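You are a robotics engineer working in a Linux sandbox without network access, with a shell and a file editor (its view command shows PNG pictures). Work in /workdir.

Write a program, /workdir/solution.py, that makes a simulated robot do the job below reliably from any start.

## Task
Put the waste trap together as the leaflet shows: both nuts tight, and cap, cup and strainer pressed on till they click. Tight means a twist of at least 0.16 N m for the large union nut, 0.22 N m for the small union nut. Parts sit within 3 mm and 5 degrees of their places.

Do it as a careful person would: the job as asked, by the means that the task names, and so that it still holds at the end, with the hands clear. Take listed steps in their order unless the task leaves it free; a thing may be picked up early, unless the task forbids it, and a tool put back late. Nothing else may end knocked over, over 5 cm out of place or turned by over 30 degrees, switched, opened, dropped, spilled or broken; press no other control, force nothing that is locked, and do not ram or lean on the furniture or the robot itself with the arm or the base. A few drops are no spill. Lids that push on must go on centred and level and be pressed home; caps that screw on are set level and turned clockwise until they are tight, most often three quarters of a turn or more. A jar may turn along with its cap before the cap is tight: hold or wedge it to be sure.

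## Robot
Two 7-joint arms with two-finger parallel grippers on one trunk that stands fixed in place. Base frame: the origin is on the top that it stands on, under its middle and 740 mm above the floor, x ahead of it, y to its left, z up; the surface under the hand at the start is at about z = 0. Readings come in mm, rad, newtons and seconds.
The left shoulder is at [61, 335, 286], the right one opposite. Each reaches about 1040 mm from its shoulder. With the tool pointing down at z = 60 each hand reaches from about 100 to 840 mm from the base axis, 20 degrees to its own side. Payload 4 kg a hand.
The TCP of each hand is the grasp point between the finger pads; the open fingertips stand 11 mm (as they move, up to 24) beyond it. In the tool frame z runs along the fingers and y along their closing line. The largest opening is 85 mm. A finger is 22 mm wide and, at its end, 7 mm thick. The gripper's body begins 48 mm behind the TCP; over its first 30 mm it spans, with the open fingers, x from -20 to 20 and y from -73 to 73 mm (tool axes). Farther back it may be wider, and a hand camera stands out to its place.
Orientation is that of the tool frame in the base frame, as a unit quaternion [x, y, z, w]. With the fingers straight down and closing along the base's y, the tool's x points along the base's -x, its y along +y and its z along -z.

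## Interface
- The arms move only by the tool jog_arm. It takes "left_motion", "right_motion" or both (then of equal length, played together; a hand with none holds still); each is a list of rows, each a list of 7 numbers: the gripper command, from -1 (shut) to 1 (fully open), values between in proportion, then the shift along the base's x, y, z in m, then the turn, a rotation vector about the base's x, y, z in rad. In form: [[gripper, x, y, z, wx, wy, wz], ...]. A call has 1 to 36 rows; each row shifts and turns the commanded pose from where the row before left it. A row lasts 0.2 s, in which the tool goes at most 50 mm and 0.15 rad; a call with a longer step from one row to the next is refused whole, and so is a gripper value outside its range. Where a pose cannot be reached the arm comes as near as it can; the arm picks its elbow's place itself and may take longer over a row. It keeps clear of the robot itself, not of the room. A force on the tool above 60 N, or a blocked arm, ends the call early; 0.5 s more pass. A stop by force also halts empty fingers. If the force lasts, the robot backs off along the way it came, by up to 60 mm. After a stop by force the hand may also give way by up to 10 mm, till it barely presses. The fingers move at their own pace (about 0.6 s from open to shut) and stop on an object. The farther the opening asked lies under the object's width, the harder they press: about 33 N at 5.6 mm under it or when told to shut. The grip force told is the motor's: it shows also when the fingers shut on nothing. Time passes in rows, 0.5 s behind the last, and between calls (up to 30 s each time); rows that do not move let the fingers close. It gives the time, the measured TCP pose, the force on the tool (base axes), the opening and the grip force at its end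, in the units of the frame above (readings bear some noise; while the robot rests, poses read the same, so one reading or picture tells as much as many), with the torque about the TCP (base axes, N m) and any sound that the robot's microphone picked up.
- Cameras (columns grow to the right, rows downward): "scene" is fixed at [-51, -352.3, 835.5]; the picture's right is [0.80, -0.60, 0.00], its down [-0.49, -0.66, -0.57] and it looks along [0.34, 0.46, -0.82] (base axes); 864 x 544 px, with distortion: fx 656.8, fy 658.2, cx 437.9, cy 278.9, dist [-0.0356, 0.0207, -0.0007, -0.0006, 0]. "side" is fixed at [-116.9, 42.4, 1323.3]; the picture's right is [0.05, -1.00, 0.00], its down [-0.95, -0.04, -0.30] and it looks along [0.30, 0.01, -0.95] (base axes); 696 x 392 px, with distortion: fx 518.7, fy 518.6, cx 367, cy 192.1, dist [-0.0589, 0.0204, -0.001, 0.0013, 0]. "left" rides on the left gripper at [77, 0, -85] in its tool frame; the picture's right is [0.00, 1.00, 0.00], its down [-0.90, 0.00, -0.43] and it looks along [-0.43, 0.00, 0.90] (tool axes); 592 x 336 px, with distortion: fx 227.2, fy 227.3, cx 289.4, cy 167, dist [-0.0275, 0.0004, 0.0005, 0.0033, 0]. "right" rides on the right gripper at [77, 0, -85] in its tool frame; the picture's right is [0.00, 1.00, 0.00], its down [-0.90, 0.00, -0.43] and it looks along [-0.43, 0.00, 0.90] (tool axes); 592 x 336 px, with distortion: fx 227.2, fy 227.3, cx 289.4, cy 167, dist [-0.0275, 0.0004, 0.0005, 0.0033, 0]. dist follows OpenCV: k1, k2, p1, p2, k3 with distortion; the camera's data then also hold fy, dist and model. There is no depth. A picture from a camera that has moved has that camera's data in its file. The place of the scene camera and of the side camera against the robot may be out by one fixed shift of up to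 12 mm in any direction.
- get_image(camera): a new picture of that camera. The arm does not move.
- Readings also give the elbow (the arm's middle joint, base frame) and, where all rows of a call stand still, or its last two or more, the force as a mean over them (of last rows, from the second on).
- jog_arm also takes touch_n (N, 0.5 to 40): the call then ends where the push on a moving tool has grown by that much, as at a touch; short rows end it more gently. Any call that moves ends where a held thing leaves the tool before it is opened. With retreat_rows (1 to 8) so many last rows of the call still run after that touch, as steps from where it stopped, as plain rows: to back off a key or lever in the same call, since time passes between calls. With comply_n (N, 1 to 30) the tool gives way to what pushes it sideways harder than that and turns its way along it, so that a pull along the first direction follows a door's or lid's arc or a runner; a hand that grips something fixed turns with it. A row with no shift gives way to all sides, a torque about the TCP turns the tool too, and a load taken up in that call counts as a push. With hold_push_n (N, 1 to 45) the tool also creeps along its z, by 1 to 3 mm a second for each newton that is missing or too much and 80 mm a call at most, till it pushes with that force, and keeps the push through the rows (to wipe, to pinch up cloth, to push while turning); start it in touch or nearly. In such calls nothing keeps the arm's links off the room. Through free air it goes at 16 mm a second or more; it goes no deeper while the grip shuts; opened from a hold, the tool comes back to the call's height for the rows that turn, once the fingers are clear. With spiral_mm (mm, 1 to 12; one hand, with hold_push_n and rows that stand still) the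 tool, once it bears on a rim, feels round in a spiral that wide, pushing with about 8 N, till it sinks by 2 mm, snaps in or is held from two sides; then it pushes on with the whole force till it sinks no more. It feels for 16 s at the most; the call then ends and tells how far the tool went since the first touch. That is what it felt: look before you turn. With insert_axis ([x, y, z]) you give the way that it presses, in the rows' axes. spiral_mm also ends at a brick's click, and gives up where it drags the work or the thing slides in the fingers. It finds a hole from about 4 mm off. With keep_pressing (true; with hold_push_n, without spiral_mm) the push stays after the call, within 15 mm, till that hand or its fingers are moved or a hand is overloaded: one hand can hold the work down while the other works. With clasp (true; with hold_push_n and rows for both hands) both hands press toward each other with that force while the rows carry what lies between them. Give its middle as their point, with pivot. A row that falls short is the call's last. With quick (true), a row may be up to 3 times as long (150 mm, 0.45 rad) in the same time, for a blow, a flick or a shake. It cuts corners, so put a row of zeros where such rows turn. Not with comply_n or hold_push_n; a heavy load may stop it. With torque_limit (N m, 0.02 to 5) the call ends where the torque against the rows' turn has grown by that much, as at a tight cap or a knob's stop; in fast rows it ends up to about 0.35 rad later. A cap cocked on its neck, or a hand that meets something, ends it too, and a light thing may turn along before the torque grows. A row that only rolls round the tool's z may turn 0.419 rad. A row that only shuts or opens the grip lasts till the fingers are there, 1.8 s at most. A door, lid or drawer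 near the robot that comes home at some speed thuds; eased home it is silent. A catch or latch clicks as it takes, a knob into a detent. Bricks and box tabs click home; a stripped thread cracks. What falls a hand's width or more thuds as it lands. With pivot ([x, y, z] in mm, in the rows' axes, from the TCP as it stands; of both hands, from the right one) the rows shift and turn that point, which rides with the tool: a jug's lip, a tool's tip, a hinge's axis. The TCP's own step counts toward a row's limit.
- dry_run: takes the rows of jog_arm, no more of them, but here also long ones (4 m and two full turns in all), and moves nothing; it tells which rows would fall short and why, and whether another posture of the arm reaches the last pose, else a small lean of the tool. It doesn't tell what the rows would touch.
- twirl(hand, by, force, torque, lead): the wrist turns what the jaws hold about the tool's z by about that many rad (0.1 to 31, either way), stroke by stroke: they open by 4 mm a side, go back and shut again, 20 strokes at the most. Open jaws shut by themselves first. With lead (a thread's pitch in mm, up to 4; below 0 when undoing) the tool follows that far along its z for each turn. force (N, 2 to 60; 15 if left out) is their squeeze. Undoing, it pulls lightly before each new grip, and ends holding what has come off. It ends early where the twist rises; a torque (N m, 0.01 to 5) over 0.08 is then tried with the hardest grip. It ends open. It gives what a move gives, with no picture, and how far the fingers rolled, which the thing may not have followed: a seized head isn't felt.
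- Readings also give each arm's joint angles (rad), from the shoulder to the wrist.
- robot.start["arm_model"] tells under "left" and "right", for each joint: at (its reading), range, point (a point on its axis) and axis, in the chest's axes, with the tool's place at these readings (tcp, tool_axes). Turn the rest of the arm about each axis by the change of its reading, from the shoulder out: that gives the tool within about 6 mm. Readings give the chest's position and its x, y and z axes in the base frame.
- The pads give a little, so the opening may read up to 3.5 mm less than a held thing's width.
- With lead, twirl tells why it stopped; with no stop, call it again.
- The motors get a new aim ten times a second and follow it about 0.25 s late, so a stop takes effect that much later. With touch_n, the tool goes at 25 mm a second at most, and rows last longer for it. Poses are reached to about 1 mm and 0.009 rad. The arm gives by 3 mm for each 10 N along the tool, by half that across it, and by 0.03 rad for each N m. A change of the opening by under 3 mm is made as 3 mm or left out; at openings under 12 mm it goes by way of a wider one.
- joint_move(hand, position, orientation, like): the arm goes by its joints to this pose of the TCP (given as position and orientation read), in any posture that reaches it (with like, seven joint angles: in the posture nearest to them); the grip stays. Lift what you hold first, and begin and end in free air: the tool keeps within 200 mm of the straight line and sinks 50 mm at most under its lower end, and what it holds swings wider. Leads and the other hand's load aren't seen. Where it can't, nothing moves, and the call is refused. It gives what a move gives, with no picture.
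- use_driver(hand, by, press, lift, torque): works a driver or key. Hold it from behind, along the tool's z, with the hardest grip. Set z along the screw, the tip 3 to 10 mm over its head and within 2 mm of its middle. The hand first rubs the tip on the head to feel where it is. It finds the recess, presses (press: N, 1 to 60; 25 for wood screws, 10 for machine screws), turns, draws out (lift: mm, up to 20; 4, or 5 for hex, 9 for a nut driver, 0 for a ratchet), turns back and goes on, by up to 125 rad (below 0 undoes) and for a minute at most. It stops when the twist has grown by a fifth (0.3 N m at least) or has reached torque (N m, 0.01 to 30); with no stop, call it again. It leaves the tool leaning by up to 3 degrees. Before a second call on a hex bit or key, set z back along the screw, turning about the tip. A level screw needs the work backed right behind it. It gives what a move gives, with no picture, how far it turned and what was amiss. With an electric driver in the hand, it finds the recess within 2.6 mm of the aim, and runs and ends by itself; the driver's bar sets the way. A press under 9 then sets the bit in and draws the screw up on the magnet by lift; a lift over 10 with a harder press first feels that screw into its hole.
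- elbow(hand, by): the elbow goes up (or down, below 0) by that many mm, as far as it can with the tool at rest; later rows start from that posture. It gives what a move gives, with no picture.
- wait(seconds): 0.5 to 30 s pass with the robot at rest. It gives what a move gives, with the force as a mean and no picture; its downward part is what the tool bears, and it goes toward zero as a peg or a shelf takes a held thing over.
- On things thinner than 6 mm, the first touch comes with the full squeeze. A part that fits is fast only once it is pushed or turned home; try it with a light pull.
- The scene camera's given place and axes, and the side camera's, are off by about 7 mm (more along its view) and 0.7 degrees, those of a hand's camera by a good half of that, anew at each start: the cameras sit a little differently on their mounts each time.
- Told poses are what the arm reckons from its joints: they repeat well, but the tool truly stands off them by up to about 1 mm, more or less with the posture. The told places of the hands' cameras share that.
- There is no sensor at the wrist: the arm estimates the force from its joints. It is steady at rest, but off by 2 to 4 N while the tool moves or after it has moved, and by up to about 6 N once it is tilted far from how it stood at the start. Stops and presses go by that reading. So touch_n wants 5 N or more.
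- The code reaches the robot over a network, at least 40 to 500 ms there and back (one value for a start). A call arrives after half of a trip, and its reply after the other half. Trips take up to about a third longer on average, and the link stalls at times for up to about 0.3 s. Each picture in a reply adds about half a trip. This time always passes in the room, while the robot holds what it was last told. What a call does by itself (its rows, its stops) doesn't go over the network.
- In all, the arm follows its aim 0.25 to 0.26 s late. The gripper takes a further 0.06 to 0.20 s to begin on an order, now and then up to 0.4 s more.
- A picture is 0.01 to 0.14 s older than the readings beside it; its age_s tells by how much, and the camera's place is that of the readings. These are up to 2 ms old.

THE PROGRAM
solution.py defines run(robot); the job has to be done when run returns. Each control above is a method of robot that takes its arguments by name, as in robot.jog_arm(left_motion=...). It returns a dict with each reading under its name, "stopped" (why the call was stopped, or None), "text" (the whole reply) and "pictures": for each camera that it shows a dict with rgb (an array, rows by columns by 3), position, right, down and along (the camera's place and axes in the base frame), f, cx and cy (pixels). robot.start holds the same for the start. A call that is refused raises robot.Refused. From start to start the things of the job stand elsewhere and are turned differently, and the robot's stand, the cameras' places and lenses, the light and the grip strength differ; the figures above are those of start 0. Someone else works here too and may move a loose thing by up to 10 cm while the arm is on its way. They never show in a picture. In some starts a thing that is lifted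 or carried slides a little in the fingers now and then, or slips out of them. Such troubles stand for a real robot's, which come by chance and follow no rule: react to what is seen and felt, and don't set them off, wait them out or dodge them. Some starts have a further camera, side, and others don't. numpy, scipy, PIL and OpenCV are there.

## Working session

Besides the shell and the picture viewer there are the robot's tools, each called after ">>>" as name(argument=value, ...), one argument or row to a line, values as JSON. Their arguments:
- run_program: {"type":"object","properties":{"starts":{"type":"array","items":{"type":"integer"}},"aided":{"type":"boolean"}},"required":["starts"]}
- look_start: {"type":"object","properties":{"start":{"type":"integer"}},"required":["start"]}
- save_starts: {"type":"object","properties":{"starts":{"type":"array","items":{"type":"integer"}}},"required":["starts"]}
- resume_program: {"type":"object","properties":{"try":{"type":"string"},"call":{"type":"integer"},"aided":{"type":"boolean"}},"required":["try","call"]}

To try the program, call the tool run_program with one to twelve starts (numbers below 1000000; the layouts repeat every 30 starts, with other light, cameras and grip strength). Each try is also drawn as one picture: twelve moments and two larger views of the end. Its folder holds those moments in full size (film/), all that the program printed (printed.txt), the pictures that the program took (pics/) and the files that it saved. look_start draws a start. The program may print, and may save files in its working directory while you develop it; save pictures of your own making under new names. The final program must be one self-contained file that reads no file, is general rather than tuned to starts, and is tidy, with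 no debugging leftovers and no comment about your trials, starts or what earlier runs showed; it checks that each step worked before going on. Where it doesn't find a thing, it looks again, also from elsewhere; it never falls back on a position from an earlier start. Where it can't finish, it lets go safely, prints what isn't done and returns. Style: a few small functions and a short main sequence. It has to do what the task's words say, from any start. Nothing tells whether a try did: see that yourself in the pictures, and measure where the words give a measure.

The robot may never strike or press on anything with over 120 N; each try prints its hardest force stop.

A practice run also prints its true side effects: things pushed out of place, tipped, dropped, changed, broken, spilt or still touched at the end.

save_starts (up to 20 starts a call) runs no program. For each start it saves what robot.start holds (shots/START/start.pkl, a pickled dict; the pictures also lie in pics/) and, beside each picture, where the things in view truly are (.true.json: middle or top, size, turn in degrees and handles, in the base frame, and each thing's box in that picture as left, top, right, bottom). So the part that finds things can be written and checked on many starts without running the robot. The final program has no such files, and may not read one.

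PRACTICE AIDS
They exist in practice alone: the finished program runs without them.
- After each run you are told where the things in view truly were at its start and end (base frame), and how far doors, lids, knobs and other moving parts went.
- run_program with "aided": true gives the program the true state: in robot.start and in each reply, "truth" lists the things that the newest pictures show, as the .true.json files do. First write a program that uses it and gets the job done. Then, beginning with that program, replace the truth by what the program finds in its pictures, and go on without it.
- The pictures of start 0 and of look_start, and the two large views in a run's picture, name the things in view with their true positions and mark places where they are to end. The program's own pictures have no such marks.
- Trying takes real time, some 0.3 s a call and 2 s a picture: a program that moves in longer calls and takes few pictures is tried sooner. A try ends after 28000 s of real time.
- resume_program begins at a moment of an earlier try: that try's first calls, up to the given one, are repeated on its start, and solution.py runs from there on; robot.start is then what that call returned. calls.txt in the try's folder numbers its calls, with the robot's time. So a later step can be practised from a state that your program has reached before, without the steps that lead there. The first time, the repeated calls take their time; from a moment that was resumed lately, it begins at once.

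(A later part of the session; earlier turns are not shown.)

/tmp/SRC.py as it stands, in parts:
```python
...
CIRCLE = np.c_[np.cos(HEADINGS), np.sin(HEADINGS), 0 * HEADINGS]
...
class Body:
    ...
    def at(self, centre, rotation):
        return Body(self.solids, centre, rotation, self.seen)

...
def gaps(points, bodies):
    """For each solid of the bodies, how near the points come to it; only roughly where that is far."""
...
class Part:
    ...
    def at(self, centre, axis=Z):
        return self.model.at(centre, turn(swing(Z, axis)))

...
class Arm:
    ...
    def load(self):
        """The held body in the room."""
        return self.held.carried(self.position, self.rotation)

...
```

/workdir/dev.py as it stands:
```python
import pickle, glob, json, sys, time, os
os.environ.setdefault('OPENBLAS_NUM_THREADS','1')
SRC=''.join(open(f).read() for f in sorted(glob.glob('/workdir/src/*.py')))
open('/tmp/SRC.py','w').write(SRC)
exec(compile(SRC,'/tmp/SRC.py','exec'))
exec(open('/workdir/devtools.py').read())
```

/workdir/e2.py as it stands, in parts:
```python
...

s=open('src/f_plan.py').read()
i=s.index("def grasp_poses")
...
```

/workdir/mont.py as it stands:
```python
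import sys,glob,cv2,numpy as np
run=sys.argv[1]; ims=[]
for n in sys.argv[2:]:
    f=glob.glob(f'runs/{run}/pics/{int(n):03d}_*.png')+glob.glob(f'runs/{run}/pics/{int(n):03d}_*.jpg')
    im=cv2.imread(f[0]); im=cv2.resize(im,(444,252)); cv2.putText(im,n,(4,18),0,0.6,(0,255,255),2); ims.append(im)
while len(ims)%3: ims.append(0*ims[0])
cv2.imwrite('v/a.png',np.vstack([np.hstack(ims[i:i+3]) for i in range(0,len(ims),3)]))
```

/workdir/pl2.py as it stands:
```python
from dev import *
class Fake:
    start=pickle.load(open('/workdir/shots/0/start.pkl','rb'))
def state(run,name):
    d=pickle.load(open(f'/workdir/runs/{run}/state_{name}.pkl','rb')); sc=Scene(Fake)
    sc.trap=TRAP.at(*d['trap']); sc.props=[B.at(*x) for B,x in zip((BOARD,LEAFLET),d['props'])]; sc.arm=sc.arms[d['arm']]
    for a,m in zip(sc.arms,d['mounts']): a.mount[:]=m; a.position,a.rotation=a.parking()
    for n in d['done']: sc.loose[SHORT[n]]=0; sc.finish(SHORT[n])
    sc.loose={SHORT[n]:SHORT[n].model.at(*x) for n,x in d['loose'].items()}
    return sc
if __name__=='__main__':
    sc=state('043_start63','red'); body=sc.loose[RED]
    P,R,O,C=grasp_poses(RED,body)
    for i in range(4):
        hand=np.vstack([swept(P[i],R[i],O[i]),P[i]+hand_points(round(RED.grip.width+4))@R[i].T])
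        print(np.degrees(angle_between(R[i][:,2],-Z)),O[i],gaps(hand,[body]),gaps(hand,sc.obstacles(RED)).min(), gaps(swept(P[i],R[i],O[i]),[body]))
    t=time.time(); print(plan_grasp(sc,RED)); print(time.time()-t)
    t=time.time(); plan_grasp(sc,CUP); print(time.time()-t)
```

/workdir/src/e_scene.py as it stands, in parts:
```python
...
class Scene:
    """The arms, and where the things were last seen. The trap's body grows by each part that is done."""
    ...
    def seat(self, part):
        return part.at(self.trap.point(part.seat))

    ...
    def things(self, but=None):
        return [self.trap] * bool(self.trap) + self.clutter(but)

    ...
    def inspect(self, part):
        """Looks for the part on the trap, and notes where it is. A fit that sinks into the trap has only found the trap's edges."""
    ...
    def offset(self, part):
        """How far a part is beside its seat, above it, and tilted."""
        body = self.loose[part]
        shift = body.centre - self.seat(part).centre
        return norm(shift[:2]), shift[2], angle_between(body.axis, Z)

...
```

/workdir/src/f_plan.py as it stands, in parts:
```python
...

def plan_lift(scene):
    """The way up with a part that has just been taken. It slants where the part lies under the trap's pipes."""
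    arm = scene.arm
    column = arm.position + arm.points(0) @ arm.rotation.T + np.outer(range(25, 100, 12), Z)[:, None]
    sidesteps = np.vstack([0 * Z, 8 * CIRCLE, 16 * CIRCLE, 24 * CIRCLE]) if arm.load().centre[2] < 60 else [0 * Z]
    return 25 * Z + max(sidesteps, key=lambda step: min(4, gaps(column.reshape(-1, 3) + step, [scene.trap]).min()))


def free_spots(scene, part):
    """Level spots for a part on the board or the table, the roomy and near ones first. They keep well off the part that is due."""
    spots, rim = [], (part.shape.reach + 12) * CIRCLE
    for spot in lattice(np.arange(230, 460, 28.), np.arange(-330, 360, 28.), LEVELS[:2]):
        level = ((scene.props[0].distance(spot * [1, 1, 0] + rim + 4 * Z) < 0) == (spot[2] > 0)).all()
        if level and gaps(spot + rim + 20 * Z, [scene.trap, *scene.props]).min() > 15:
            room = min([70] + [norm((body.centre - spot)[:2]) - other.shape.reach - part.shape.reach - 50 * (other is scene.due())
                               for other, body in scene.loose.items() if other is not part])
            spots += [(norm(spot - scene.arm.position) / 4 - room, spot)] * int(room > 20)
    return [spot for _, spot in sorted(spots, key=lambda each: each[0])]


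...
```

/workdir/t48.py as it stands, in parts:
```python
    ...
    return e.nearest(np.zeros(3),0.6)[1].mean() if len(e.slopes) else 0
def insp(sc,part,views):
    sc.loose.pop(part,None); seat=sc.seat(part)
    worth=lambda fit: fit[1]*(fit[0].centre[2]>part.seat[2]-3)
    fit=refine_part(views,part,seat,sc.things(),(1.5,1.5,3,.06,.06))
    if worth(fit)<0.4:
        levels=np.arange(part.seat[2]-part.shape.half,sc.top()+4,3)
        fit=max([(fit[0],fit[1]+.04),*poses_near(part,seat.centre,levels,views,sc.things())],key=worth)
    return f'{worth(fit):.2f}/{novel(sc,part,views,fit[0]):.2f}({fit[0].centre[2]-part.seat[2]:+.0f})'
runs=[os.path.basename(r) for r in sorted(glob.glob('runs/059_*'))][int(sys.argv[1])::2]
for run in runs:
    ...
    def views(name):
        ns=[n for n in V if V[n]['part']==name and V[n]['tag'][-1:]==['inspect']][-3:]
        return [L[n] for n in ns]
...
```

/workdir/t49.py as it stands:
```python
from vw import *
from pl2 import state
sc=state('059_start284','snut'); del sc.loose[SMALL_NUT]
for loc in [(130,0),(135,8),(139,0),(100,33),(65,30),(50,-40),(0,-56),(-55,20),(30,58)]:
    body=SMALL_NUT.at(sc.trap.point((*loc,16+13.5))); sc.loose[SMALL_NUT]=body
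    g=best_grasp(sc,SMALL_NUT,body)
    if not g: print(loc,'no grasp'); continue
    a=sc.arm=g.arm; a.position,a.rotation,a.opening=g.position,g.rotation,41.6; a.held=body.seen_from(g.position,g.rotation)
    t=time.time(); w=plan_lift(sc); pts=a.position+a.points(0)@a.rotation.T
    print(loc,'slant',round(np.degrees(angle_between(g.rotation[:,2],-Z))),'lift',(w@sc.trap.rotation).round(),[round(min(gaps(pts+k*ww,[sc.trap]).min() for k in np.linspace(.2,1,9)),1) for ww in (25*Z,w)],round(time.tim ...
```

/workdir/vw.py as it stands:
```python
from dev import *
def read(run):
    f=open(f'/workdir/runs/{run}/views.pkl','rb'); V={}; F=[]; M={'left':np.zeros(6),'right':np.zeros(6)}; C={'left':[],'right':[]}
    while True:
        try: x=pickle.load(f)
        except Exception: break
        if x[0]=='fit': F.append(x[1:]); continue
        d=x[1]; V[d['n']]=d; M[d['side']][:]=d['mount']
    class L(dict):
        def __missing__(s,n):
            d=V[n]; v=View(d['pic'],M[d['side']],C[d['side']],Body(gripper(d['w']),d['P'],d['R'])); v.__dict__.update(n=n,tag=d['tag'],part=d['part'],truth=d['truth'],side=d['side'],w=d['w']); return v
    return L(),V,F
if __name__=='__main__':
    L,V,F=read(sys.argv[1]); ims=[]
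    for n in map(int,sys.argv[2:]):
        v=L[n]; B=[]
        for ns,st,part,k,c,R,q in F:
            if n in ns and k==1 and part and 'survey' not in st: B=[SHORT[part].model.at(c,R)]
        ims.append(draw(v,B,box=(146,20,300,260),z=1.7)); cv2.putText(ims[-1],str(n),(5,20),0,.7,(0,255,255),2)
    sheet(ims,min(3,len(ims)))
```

```bash
cd /workdir; cat > /tmp/e.py <<'E'
import re
s=open('src/f_plan.py').read()
a=s.index('def plan_lift'); b=s.index('def free_spots')
s=s[:a]+'''def plan_lift(scene, part):
    """The way up with a part that has just been taken. It slants where the part lies under the trap's pipes."""
    arm, straight = scene.arm, 25 * Z
    points = arm.position + arm.points(0) @ arm.rotation.T

    def room(lift, bodies):
        way = [share * lift for share in (0.3, 0.5, 0.75)] + [lift + up * Z for up in range(0, 70, 12)]
        return gaps(np.vstack([points + step for step in way]), bodies).min()

    if arm.load().centre[2] > 60 or room(straight, [scene.trap]) > 1:
        return straight
    return max(straight + np.vstack([0 * Z, 12 * CIRCLE, 28 * CIRCLE]), key=lambda lift: min(3, room(lift, scene.things(part))))


'''+s[b:]
open('src/f_plan.py','w').write(s)
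s=open('src/g_job.py').read().replace('plan_lift(scene)','plan_lift(scene, part)'); open('src/g_job.py','w').write(s)
E
python /tmp/e.py; sed -i 's/plan_lift(sc)/plan_lift(sc,SMALL_NUT)/' t49.py; python t49.py
python - <<'E'
s=open('/workdir/t48.py').read()
a=s.index('def insp'); b=s.index('runs=[')
s=s[:a]+'''def insp(sc,part,views):
    sc.look_round=lambda *a:views; sc.track_trap=lambda *a:None; sc.inspect(part)
    return '%.0f'%sc.offset(part)[1] if part in sc.loose else '-'
'''+s[b:]
open('/workdir/t50.py','w').write(s.replace("'runs/059_*'","'runs/05[29]_*'"))
E
export OMP_NUM_THREADS=1 OPENBLAS_NUM_THREADS=1; P="red blue lnut snut cap cup gasket strainer"; time (python t50.py 0 $P > /tmp/a0 2>&1 & python t50.py 1 $P > /tmp/a1 2>&1; wait); cat /tmp/a0 /tmp/a1
```

```text
(130, 0) slant 15 lift [  9. -26.  25.] [-5.8, -0.5] 0.65
(135, 8) slant 15 lift [11. -5. 25.] [0.0, 2.6] 0.74
(139, 0) slant 15 lift [ 0.  0. 25.] [3.2, 3.2] 0.05
(100, 33) slant 30 lift [ 2. 12. 25.] [-2.9, 2.1] 1.1
(65, 30) no grasp
(50, -40) slant 30 lift [ 0.  0. 25.] [5.0, 5.0] 0.07
(0, -56) slant 15 lift [ 0.  0. 25.] [3.1, 3.1] 0.07
(-55, 20) slant 0 lift [ 0.  0. 25.] [2.3, 2.3] 0.05
(30, 58) slant 15 lift [11.  4. 25.] [-6.1, 3.8] 1.26
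240 red F - T 0 | blue F - T 1 | lnut F - T -0 | snut F - T 0 | cap F - T 1 | cup F - T 1 | gasket F - T 1 | strainer F - T -1
244 red F - T 1 | blue F - T 1 | lnut F - T 0 | snut F - T 1 | cap F - T 0 | cup F - T 1 | gasket F - T 1 | strainer F - T 1
248 red F - T 1 | blue F - T 1 | lnut F - T 0 | snut F - T 1 | cap F - T 1 | cup F - T 1 | gasket F - T 1 | strainer F - T -0
252 red F - T 2 | blue F - T 0 | lnut F - T 0 | snut F - T 1 | cap F - T 1 | cup F - T 1 | gasket F - T 1 | strainer F - T 0
257 red F - T 1 | blue F - T 1 | lnut F - T -0 | snut F - T 0 | cap F - T 1 | cup F - T 1 | gasket F - T 1 | strainer F - T 1
262 
262 red F - T 2 | blue F - T 2 | lnut F - T 0 | snut F - T 1 | cap F - T 0 | cup F - T 1 | gasket F - T 2 | strainer F - T -0
279 red F - T 1 | blue F - T 0 | lnut F - T -0 | snut F - T 0 | cap F - T 0 | cup F - T 1 | gasket F - T 1 | strainer F - T 0
284 red F - T 1 | blue F - T 1 | lnut F - T 0 | snut F - T -0 | cap F - T 0 | cup F - T 1 | gasket F - T 2 | strainer F - T 0
289 red F - T 1 | blue F - T 1 | lnut F - T 0 | snut F - T 0 | cap F - T 1 | cup F - T 1 | gasket F - T 1 | strainer F - T 0
292 red F - T 1 | blue F - T 1 | lnut F - T 0 | snut F - T 0 | cap F - T 1 | cup F - T 1 | gasket F - T -
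296 red F - T 1 | blue F - T 1 | lnut F - T -0 | snut F - T -0 | cap F - T 0 | cup F - T 1 | gasket F - T 1 | strainer F - T -0
241 red F - T 2 | blue F - T 1 | lnut F - T -0 | snut F - T 0 | cap F - T 1 | cup F - T 1 | gasket F - T 1 | strainer F - T 2
246 red F - T 1 | blue F - T 1 | lnut F - T 0 | snut F - T 0 | cap F - T 1 | cup F - T 1 | gasket F - T 1 | strainer F - T 0
250 red F - T 1 | blue F - T - | snut F - T 0 | cap F - T 0
255 red F - T 1 | blue F - T 1 | lnut F - T 0 | snut F - T -0 | cap F - T 1 | cup F - T 1 | gasket F - T 1 | strainer F - T 0
258 red F - T 0 | blue F - T 1 | lnut F - T -0 | snut F - T -0 | cap F - T 1 | cup F - T 1 | gasket F - T 1 | strainer F -3 T -0
268 red F - T 2 | blue F - T 1 | lnut F - T -0 | snut F - T -0 | cap F - T 1 | cup F - T 1 | gasket F - T 1 | strainer F - T -0
273 red F - T -1 | blue F - T 2 | lnut F - T -0 | snut F - T - | cup F - T 1 | gasket F - T 1 | strainer F - T 0
283 red F - T 2 | blue F - T 1 | lnut F - T -0 | snut F - T 0 | cap F - T 0 | cup F - T 1 | gasket F - T 1 | strainer F - T -0
286 red F - T 0 | blue F - T 1 | lnut F - T -0 | snut F - T 0 | cap F - T 1 | cup F - T 1 | gasket F - T 2 | strainer F - T -0
291 red F - T 1 | blue F - T 1 | lnut F - T -0 | snut F - T 0 | cap F - T 1 | cup F - T 2 | gasket F - T 1 | strainer F - T 1
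294 red F - T 1 | blue F - T 1 | lnut F - T 1 | snut F - T 0 | cap F - T 1 | cup F - T 1 | gasket F - T 1 | strainer F - T 1
299 red F - T -0 | blue F - T 1 | lnut F - T 1 | snut F - T 0 | cap F - T 1 | cup F - T 1 | gasket F - T 2 | strainer F - T 0
real	2m34.259s
user	4m49.548s
sys	0m3.279s
```

```bash
cd /workdir; cat > t51.py <<'E'
from vw import *
from pl2 import state
import glob,os,dev
G=Scene.inspect.__globals__; so=G['stands_out']
def insp(sc,part,views):
    sc.look_round=lambda *a:views; sc.track_trap=lambda *a:None; sc.inspect(part)
    return '%.0f/%.0f/%.0f'%(*sc.offset(part)[:2],57*sc.offset(part)[2]) if part in sc.loose else '-'
runs=[os.path.basename(r) for r in sorted(glob.glob('runs/05[029]_*'))][int(sys.argv[1])::2]
for run in runs:
    L,V,F=read(run)
    for name in SHORT:
        ns=[n for n in V if V[n]['part']==name and V[n]['tag'][-1:]==['inspect']]
        for i in range(0,min(len(ns)-3,12),3):
            if ns[i+2]-ns[i]!=2: continue
            sc=state(run,name); views=[L[n] for n in ns[i:i+3]]
            tr=[f for f in F if f[0]==ns[i:i+3] and f[3]>1]
            if tr: sc.trap=sc.trap.at(*tr[-1][4:6])
            G['stands_out']=so; a=insp(sc,SHORT[name],views)
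            G['stands_out']=lambda *a:True; b=insp(sc,SHORT[name],views)
            t=V[ns[i]]['truth'].get(SHORT[name].name)
            print(run,name,'new',a,'old',b,'true',t and (round(t['centre'][2]-SHORT[name].seat[2]),t['tilt']),flush=True)
E
sed -i 's/f\[3\]>1/f[3]>1/' t51.py; python - <<'E'
import pickle
f=open('/workdir/runs/059_start284/views.pkl','rb')
for _ in range(400):
    x=pickle.load(f)
    if x[0]=='fit' and 'inspect' in x[2]: print(x[1:5]); break
E
export OMP_NUM_THREADS=1 OPENBLAS_NUM_THREADS=1;  time (python t51.py 0 > /tmp/a0 2>&1 & python t51.py 1 > /tmp/a1 2>&1; wait); cat /tmp/a0 /tmp/a1
```

```text
([24, 25, 26], ['install', 'advance', 'inspect', 'track_trap'], 'hose', 7)
050_start212 red new 1/26/15 old 1/26/15 true (24, 14)
050_start212 red new 0/1/6 old 1/1/6 true (0, 0)
050_start212 red new 0/1/5 old 0/1/5 true (0, 0)
050_start212 blue new 1/53/8 old 1/53/8 true (52, 10)
050_start219 blue new 0/54/11 old 0/54/11 true (54, 12)
050_start223 red new 0/24/13 old 0/24/13 true (24, 15)
050_start223 red new 1/25/15 old 1/25/19 true (24, 15)
050_start223 red new 1/25/14 old 1/24/14 true (24, 15)
050_start223 red new 1/24/19 old 1/24/19 true (22, 15)
050_start233 red new 1/26/20 old 1/26/20 true (24, 16)
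052_start240 red new 1/27/17 old 1/27/17 true (26, 15)
052_start240 blue new 0/43/4 old 0/43/3 true (40, 6)
052_start244 red new 1/25/18 old 1/25/16 true (24, 13)
052_start244 blue new 1/55/20 old 1/55/20 true (54, 18)
052_start248 snut new 1/1/1 old 1/1/1 true (0, 0)
052_start257 red new 0/24/14 old 0/24/14 true (22, 12)
059_start262 red new 0/22/12 old 0/22/12 true (20, 9)
059_start262 blue new 0/45/7 old 0/45/7 true (44, 6)
059_start284 red new 1/26/16 old 1/26/16 true (26, 16)
059_start292 red new 1/24/19 old 1/24/20 true (24, 17)
059_start292 gasket new - old - true (-200, 0)
059_start292 gasket new - old - true (-200, 0)
059_start292 gasket new - old - true (-200, 0)
059_start292 gasket new - old - true (-200, 0)
059_start296 red new 0/25/16 old 1/25/16 true (24, 15)
059_start296 blue new 1/53/15 old 1/53/15 true (52, 15)
050_start213 red new 2/-2/1 old 2/-2/1 true (-2, 1)
050_start217 blue new 0/41/10 old 0/41/10 true (40, 10)
050_start221 red new 0/24/11 old 1/24/12 true (22, 13)
050_start230 blue new 0/35/7 old 0/35/6 true (34, 6)
050_start239 red new 0/25/15 old 0/25/15 true (24, 15)
052_start241 red new 0/25/13 old 0/25/13 true (24, 13)
052_start246 red new 1/25/20 old 1/25/19 true (24, 14)
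052_start246 blue new 0/53/10 old 0/53/10 true (52, 11)
052_start250 blue new - old - true (-836, 90)
052_start250 blue new - old - true (-836, 90)
052_start250 blue new - old - true (-836, 90)
052_start250 blue new - old - true (-836, 90)
059_start273 blue new 2/53/10 old 2/53/11 true (50, 9)
059_start273 snut new - old - true (-98, 0)
059_start273 snut new - old - true (-98, 0)
059_start273 snut new - old - true (-98, 0)
059_start273 snut new - old - true (-98, 0)
059_start283 red new 1/24/16 old 1/24/16 true (24, 15)
059_start286 red new 1/25/17 old 1/25/17 true (24, 15)
059_start291 snut new 0/0/1 old 0/0/1 true (0, 0)
059_start294 blue new 2/55/25 old 2/55/25 true (54, 25)
059_start294 blue new 2/55/22 old 2/55/22 true (54, 21)
059_start294 blue new 0/40/7 old 0/41/7 true (40, 6)
059_start299 red new 0/24/7 old 0/24/8 true (24, 11)
real	0m41.939s
user	1m16.388s
sys	0m3.214s
```

```bash
cd /workdir; ./lgp 059_start292 gasket 75 190 | grep -v 'solids 15' | head -62; sed -n '284,292p' runs/059_start292/calls.txt; head -12 runs/062_start292/calls.txt; tail -3 runs/062_start292/calls.txt
```

```text
 685.9 > install gasket [call 277]
 685.9 < offset (193.41, -184.00, 0.00)
 685.9 < engaged False
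 685.9 > advance gasket True [call 277]
 685.9 > pick_up gasket [call 277]
 685.9 < plan_grasp G(right [270. 272.7 42.7] slant 0 open 25 span 9 h 2 cost 3.3 [ 1.24 1.05 1. 0. 1.09 -0.59])
 689.2 . r [294.2 219.1 87.9] f [-0.5 0.6 2.1] mz -0.1 w 85.1 0.1 
 689.2 view 80 ([293.0, 279.0, 19.0], 0) T[338.2, 90. , 0. ] -89.0
 693.4 . r [323. 261.7 88.8] f [-0.3 0.2 -0.1] mz -0.01 w 85.1 0.1 
 693.4 view 81 ([293.0, 279.0, 19.0], 0) T[338.2, 90. , 0. ] -89.0
 693.4 > confirm gasket [call 281]
 693.4 refine v[80, 81] solids 1 <[293.1 279.5 20. ] t0.7> d[-0.4 0.4 1.5] rot[ 0.5 0.4 -0. ] q 0.60 
 693.4 refine v[80, 81] solids 1 <[293.1 279.5 20.1] t0.7> d[ 0.2 -0.1 0.4] rot[-0.6 -0.9 -0. ] q 0.61 
 693.4 refine v[80, 81] solids 1 <[293.1 279.5 20.1] t179.3> d[0. 0. 0.3] rot[-1. 0.1 0. ] q 0.60 
 693.4 refine v[80, 81] solids 1 <[293.1 279.5 20.1] t0.7> d[ 0.1 -0.1 0.3] rot[-0.3 -1. -0. ] q 0.60 
 693.4 < agreement 0.65
 693.4 < plan_grasp G(right [286.8 256. 42.7] slant 0 open 25 span 9 h 2 cost 3.3 [ 1.2 1.02 1.06 -0. 1.06 1.47])
 695.9 . r [286.7 256.8 98.7] f [1.7 0.6 0.5] mz -0.17 w 24.8 0.1 
 695.9 view 82 ([293.0, 279.0, 19.0], 0) T[338.2, 90. , 0. ] -89.0
 695.9 > confirm gasket [call 283]
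 695.9 refine v[80, 81, 82] solids 1 <[293.2 279.5 20. ] t0.8> d[0.1 0. 1.5] rot[0.8 0.3 0. ] q 0.57 
 695.9 < agreement 0.56
 699.1 . r [287.2 254.5 41.1] f [0.3 1.1 1.3] mz 0.03 w 24.8 0.1 
 701.2 . r [287.4 254.8 39.9] f [0.2 1. 2. ] mz -0.06 w 24.8 0.0 ["row 6: TOUCH; the commanded pose now lies on the row's line, as far along as the tool go"]
 702.4 . r [287.5 254.9 40.2] f [0.1 1.3 1.6] mz -0.06 w 8.5 33.8 
 704.1 . r [287. 255.1 65. ] f [ 0.9 1.1 -2.4] mz -0.1 w 8.5 33.5 
 704.1 > put_on gasket [call 287]
 704.1 > line_up gasket [ 0.9 -0.5 0. -0.5 -0.9 0. 0. 0. -1. ] [call 287]
 707.2 . r [304.1 81.6 249.3] f [-0.1 0.8 0.9] mz -0.07 w 8.5 33.6 
 707.2 view 83 ([317.0, 102.0, 228.0], 1) T[338.2, 90. , 0. ] -89.0
 707.2 refine v[83] solids 1 <[316.7 103.4 228.4] t2.9> d[0.6 0.6 0.8] rot[ 2.5 0.9 -0. ] q 0.47 
 707.2 refine v[83] solids 1 <[316.8 103.2 228.8] t3.2> d[0.7 0.5 1.2] rot[ 2.5 1.7 -0. ] q 0.48 
 707.2 > track_trap [call 289]
 707.2 > track_top cup [call 289]
 707.2 refine v[83] solids 1 <[337.9 91. 179. ] t0.0> d[-0.2 -0. 0. ] rot[0. 0. 0.] q 0.42 
 708.8 . r [325.4 70.5 248.7] f [-0.8 0.9 0.7] mz -0.08 w 0.0 27.6 ['heard: thud', 'row 2: the held thing left the tool; SYNC']
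 708.8 ! line_up it slipped out of the fingers
 708.8 ! put_on it slipped out of the fingers
 708.8 ! advance it slipped out of the fingers
 708.8 > recover gasket [call 290]
 709.8 . r [325.4 70.5 248.7] f [-0.8 0.9 0.6] mz -0.08 w 9.9 0.2 
 711.6 . r [324.8 72. 279.3] f [ 0.3 0.2 -0.1] mz -0.05 w 9.9 0.0 
 711.6 > inspect gasket [call 292]
 713.1 . r [286. 120.8 262.1] f [-0.5 0.5 0.5] mz 0.09 w 85.1 0.1 
 713.1 view 84 ([231.0, 418.0, 3.0], 0) T[338.2, 90. , 0. ] -89.0
 718.0 . r [320.8 121.5 262.9] f [-0.6 0.6 0.7] mz -0.01 w 85.1 0.0 
 718.0 view 85 ([231.0, 418.0, 3.0], 0) T[338.2, 90. , 0. ] -89.0
 723.0 . r [368.2 74. 262.3] f [-0.3 0.1 1.4] mz 0.04 w 85.1 0.1 
 723.0 view 86 ([231.0, 418.0, 3.0], 0) T[338.2, 90. , 0. ] -89.0
 723.0 > track_trap [call 298]
 723.0 refine v[84, 85, 86] solids 1 <[338.3 90.8 198.9] t0.8> d[ 0.3 0.1 -3.6] rot[ 0.7 -0.4 -0. ] q 0.52 
 723.0 refine v[84, 85, 86] solids 1 <[338.3 90.8 198.9] t0.8> d[-0.5 0.3 -2.5] rot[ 0.6 -0.3 -0. ] q 0.51 
 723.0 refine v[84, 85, 86] solids 1 <[338.3 90.8 198.9] t179.2> d[-0.2 0.1 -2.7] rot[ 1.2 -0.2 0. ] q 0.51 
 723.0 refine v[84, 85, 86] solids 1 <[338.3 90.8 198.9] t0.7> d[-0.5 0.3 -2.4] rot[ 0.7 -0.2 -0. ] q 0.51 
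 723.0 > search [325.4 70.5 248.7] [call 298]
 726.0 . r [273.6 100.4 189.9] f [ 0.2 -0.1 1.8] mz -0.05 w 85.1 0.1 
 726.0 view 87 ([231.0, 418.0, 3.0], 0) T[338.2, 90. , 0. ] -89.0
 729.4 . r [325. 34.8 189.1] f [-0.4 0.9 1.4] mz -0.11 w 85.1 0.2 
 729.4 view 88 ([231.0, 418.0, 3.0], 0) T[338.2, 90. , 0. ] -89.0
 737.4 . r [255.6 111.6 169.3] f [-0.8 0.1 0.7] mz -0.14 w 85.1 0.0 
 737.4 view 89 ([231.0, 418.0, 3.0], 0) T[338.2, 90. , 0. ] -89.0
 739.9 . r [290.2 70.6 231.1] f [0.3 0.9 1.2] mz -0.16 w 85.1 0.1 
284 699.1 s jog_arm
285 701.2 s jog_arm
286 702.4 s jog_arm
287 704.1 s jog_arm
288 707.2 s jog_arm
289 707.3 s get_image
290 708.8 s jog_arm
291 709.8 s jog_arm
292 711.6 s jog_arm
1 3.2 s joint_move
2 7.2 s joint_move
3 12.0 s jog_arm
4 12.1 s get_image
5 14.8 s jog_arm
6 14.8 s get_image
7 17.6 s jog_arm
8 17.7 s get_image
9 21.0 s jog_arm
10 21.1 s get_image
11 23.1 s jog_arm
12 23.2 s get_image
367 870.3 s get_image
368 874.4 s jog_arm
369 874.4 s get_image
```

```bash
cd /workdir; ls runs/063_start300/pics | grep png | sed -n '38,70p' | tr '\n' ' '; ls runs/063_start306/pics | grep png | sed -n '38,62p' | tr '\n' ' '
```

```text
108_right.png 112_left.png 114_left.png 116_left.png 122_left.png 133_left.png 135_left.png 138_left.png 143_right.png 145_right.png 147_right.png 153_right.png 155_right.png 166_right.png 168_right.png 171_right.png 175_right.png 177_right.png 179_right.png 182_right.png 184_right.png 186_right.png 189_right.png 191_right.png 193_right.png 196_right.png 198_right.png 200_right.png 207_right.png 218_right.png 220_right.png 223_right.png 239_right.png 109_right.png 113_left.png 115_left.png 117_left.png 124_left.png 135_left.png 137_left.png 140_left.png 142_left.png 144_left.png 147_left.png 153_left.png 155_left.png 158_left.png 160_left.png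 162_left.png 164_left.png 167_left.png 169_left.png 171_left.png 177_left.png 187_left.png 190_left.png 192_left.png 206_left.png 
```

```bash
cd /workdir; python mont.py 063_start300 147 153 155 166 168 171 175 177 179 182 193 200
```

```text
(no output)
```

View /workdir/v/a.png

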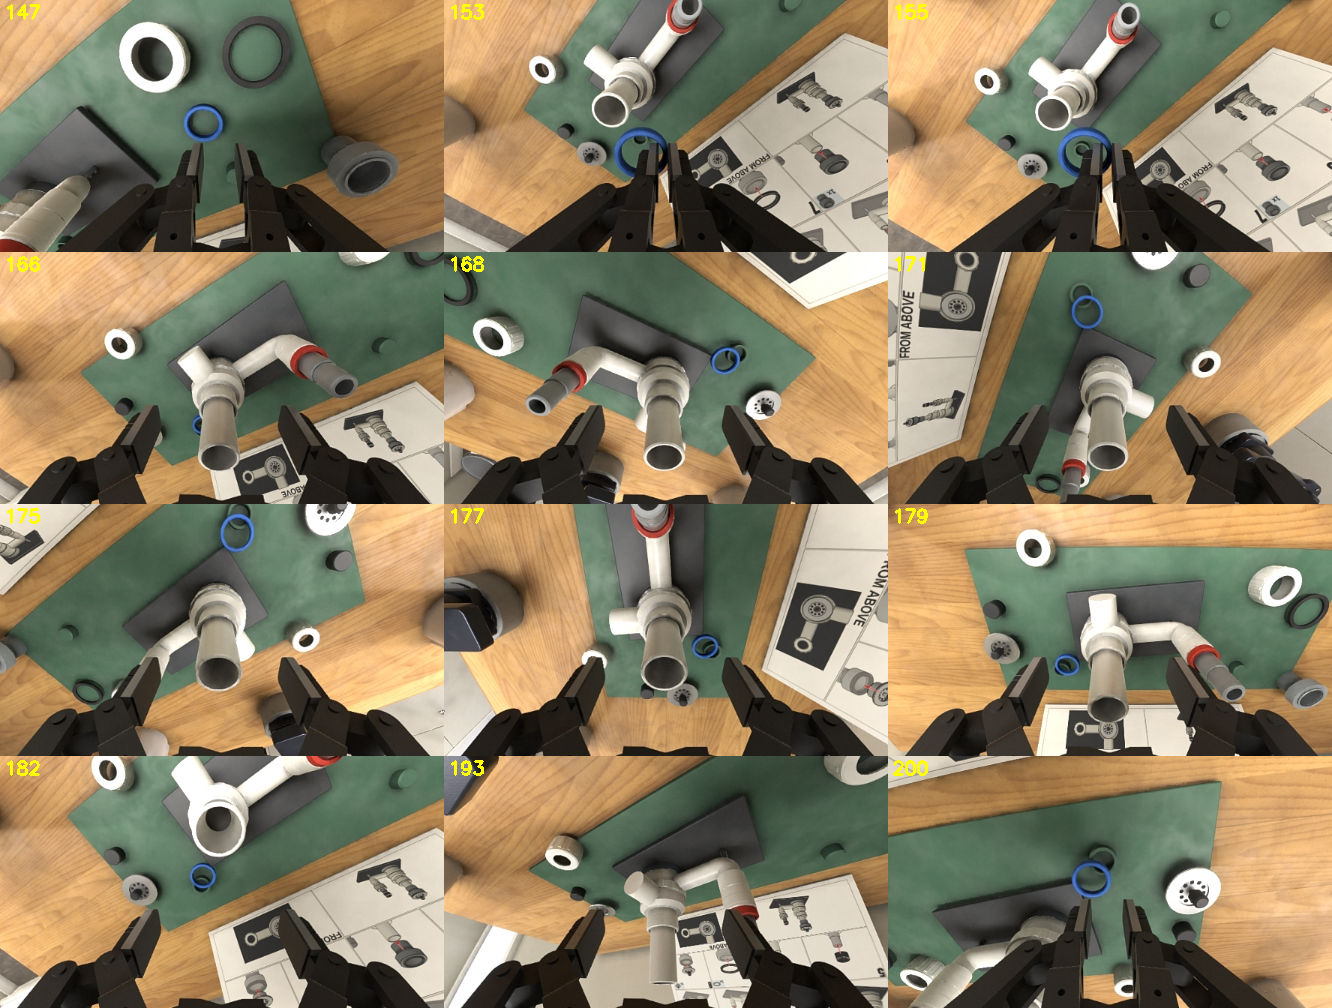

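```bash
cd /workdir; cat runs/04[89]_*/printed.txt runs/05[029]_*/printed.txt runs/063_*/printed.txt | grep -v '^sim' | sort | uniq -c | sort -rn | head -40; grep -l "ring: it does not show" runs/04[89]_*/printed.txt runs/05[029]_*/printed.txt runs/063_*/printed.txt
```

```text
     33 not done: []
     26 sink gasket: the right arm met something and backed off
     21 The trap is assembled.
     19 sink gasket: it is nowhere to be seen
     13 large sealing ring: it is nowhere to be seen
     12 tail pipe: the left arm fell short of its goal
     12 large union nut: the right arm met something and backed off
      8 hose tail: there is no free spot to set it down
      8 hose tail: the left arm met something and backed off
      7 small union nut: it is nowhere to be seen
      7 large sealing ring: the fingers did not close on it
      6 not done: ['gasket', 'strainer']
      5 small sealing ring: the fingers find no room round it
      5 large sealing ring: the left arm was stopped: stopped in row 2 (left hand): the arm was blocked (hand on something outside); the commanded pose is now the measured one
      4 small union nut: it holds fast against a light pull
      4 sink gasket: the right arm fell short of its goal
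      4 large sealing ring: it does not lie as it was seen
      4 hose tail: the left arm fell short of its goal
      3 small union nut: it slipped out of the fingers
      3 small sealing ring: it slipped out of the fingers
      3 large sealing ring: it slipped out of the fingers
      3 
      2 ~~~~~~~~~^^^^^^
      2 waste cup: it slipped out of the fingers
      2 waste cup: it is nowhere to be seen
      2 waste cup: it does not lie as it was seen
      2 small union nut: the left arm met something and backed off
      2 small union nut: it does not lie as it was seen
      2 sink gasket: it slipped out of the fingers
      2 not done: ['lnut', 'cup', 'gasket', 'strainer']
      2 not done: ['blue', 'lnut', 'cup', 'gasket', 'strainer']
      2 <run_path>.Mishap: the left arm fell short of its goal
      2   File "SRC.py", line 943, in use
      2   File "SRC.py", line 886, in park
      2   File "SRC.py", line 866, in travel
      2   File "SRC.py", line 835, in expect
      2   File "<string>", line 37, in g
      2     ~~~~~~~~~~~~~^^^^^^^^^^^^^^^^^^
      2     ~~~~~~~~~~~^^^^^^^^^^^^^^^^^^^^^^^^^^^^^
      2     ~~~~~~~~~~~^^^^^^^^^^^^^^
runs/063_start300/printed.txt
```

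```bash
cd /workdir; cat src/*.py > solution.py; awk 'length>141' solution.py | wc -l; python -c "import solution; print('ok')"; rm -rf /tmp/src_064; cp -r src /tmp/src_064; diff -r /tmp/src_063 src | head -90
```

```text
0
ok
diff -r /tmp/src_063/c_vision.py src/c_vision.py
153,154c153
<         slopes, gradients = zip(*[self.measure(view, body, others, twists, with_mount) for view in views])
<         self.slopes, gradient = np.vstack(slopes), np.vstack(gradients)
---
>         self.points, self.slopes, gradient = map(np.vstack, zip(*[self.measure(view, body, others, twists, with_mount) for view in views]))
173c172
<         return np.array(slopes).T, norm(colours[:, 2:] - colours[:, :-2])
---
>         return points, np.array(slopes).T, norm(colours[:, 2:] - colours[:, :-2])
316a316,322
> 
> 
> def stands_out(views, body, base):
>     """Whether the views show a body's outline also where it is clear of its base, whose edges can pass for its own."""
>     edges = Edges(views, body, [base], np.eye(6)[:3], False, 3)
>     clear = base.distance(edges.points) > 3
>     return edges.nearest(np.zeros(3), 0.6)[1][clear].sum() > 0.3 * clear.sum()
diff -r /tmp/src_063/e_scene.py src/e_scene.py
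169c169
<         seat = self.seat(part)
---
>         seat, least = self.seat(part), 0.48 if part is CAP else 0.35  # the bare hose looks much like the cap
172c172
<             return fit[1] * (fit[0].centre[2] > part.seat[2] - 3)
---
>             return fit[1] * (fit[1] > 0 and fit[0].centre[2] > part.seat[2] - 3 and stands_out(views, fit[0], self.trap))
175c175
<         if worth(fit) < 0.4:
---
>         if worth(fit) < least + 0.05:
178c178
<         if worth(fit) > 0.35:
---
>         if worth(fit) > least:
diff -r /tmp/src_063/f_plan.py src/f_plan.py
121a122,135
> def plan_lift(scene, part):
>     """The way up with a part that has just been taken. It slants where the part lies under the trap's pipes."""
>     arm, straight = scene.arm, 25 * Z
>     points = arm.position + arm.points(0) @ arm.rotation.T
> 
>     def room(lift, bodies):
>         way = [share * lift for share in (0.3, 0.5, 0.75)] + [lift + up * Z for up in range(0, 70, 12)]
>         return gaps(np.vstack([points + step for step in way]), bodies).min()
> 
>     if arm.load().centre[2] > 60 or room(straight, [scene.trap]) > 1:
>         return straight
>     return max(straight + np.vstack([0 * Z, 12 * CIRCLE, 28 * CIRCLE]), key=lambda lift: min(3, room(lift, scene.things(part))))
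> 
> 
diff -r /tmp/src_063/g_job.py src/g_job.py
30c30
<     if arm.shift(25 * Z, step=5, touch_n=10):
---
>     if arm.shift(plan_lift(scene, part), step=5, touch_n=10):
147c147
<                                          [FURNITURE, *scene.clutter(part)], rise)
---
>                                          [FURNITURE, *scene.props], rise)
194a195,196
>         if part in CLICKING and not arm.shift(-12 * Z, step=1.2, touch_n=5):
>             raise Mishap('the fingers do not find it on the trap')
```

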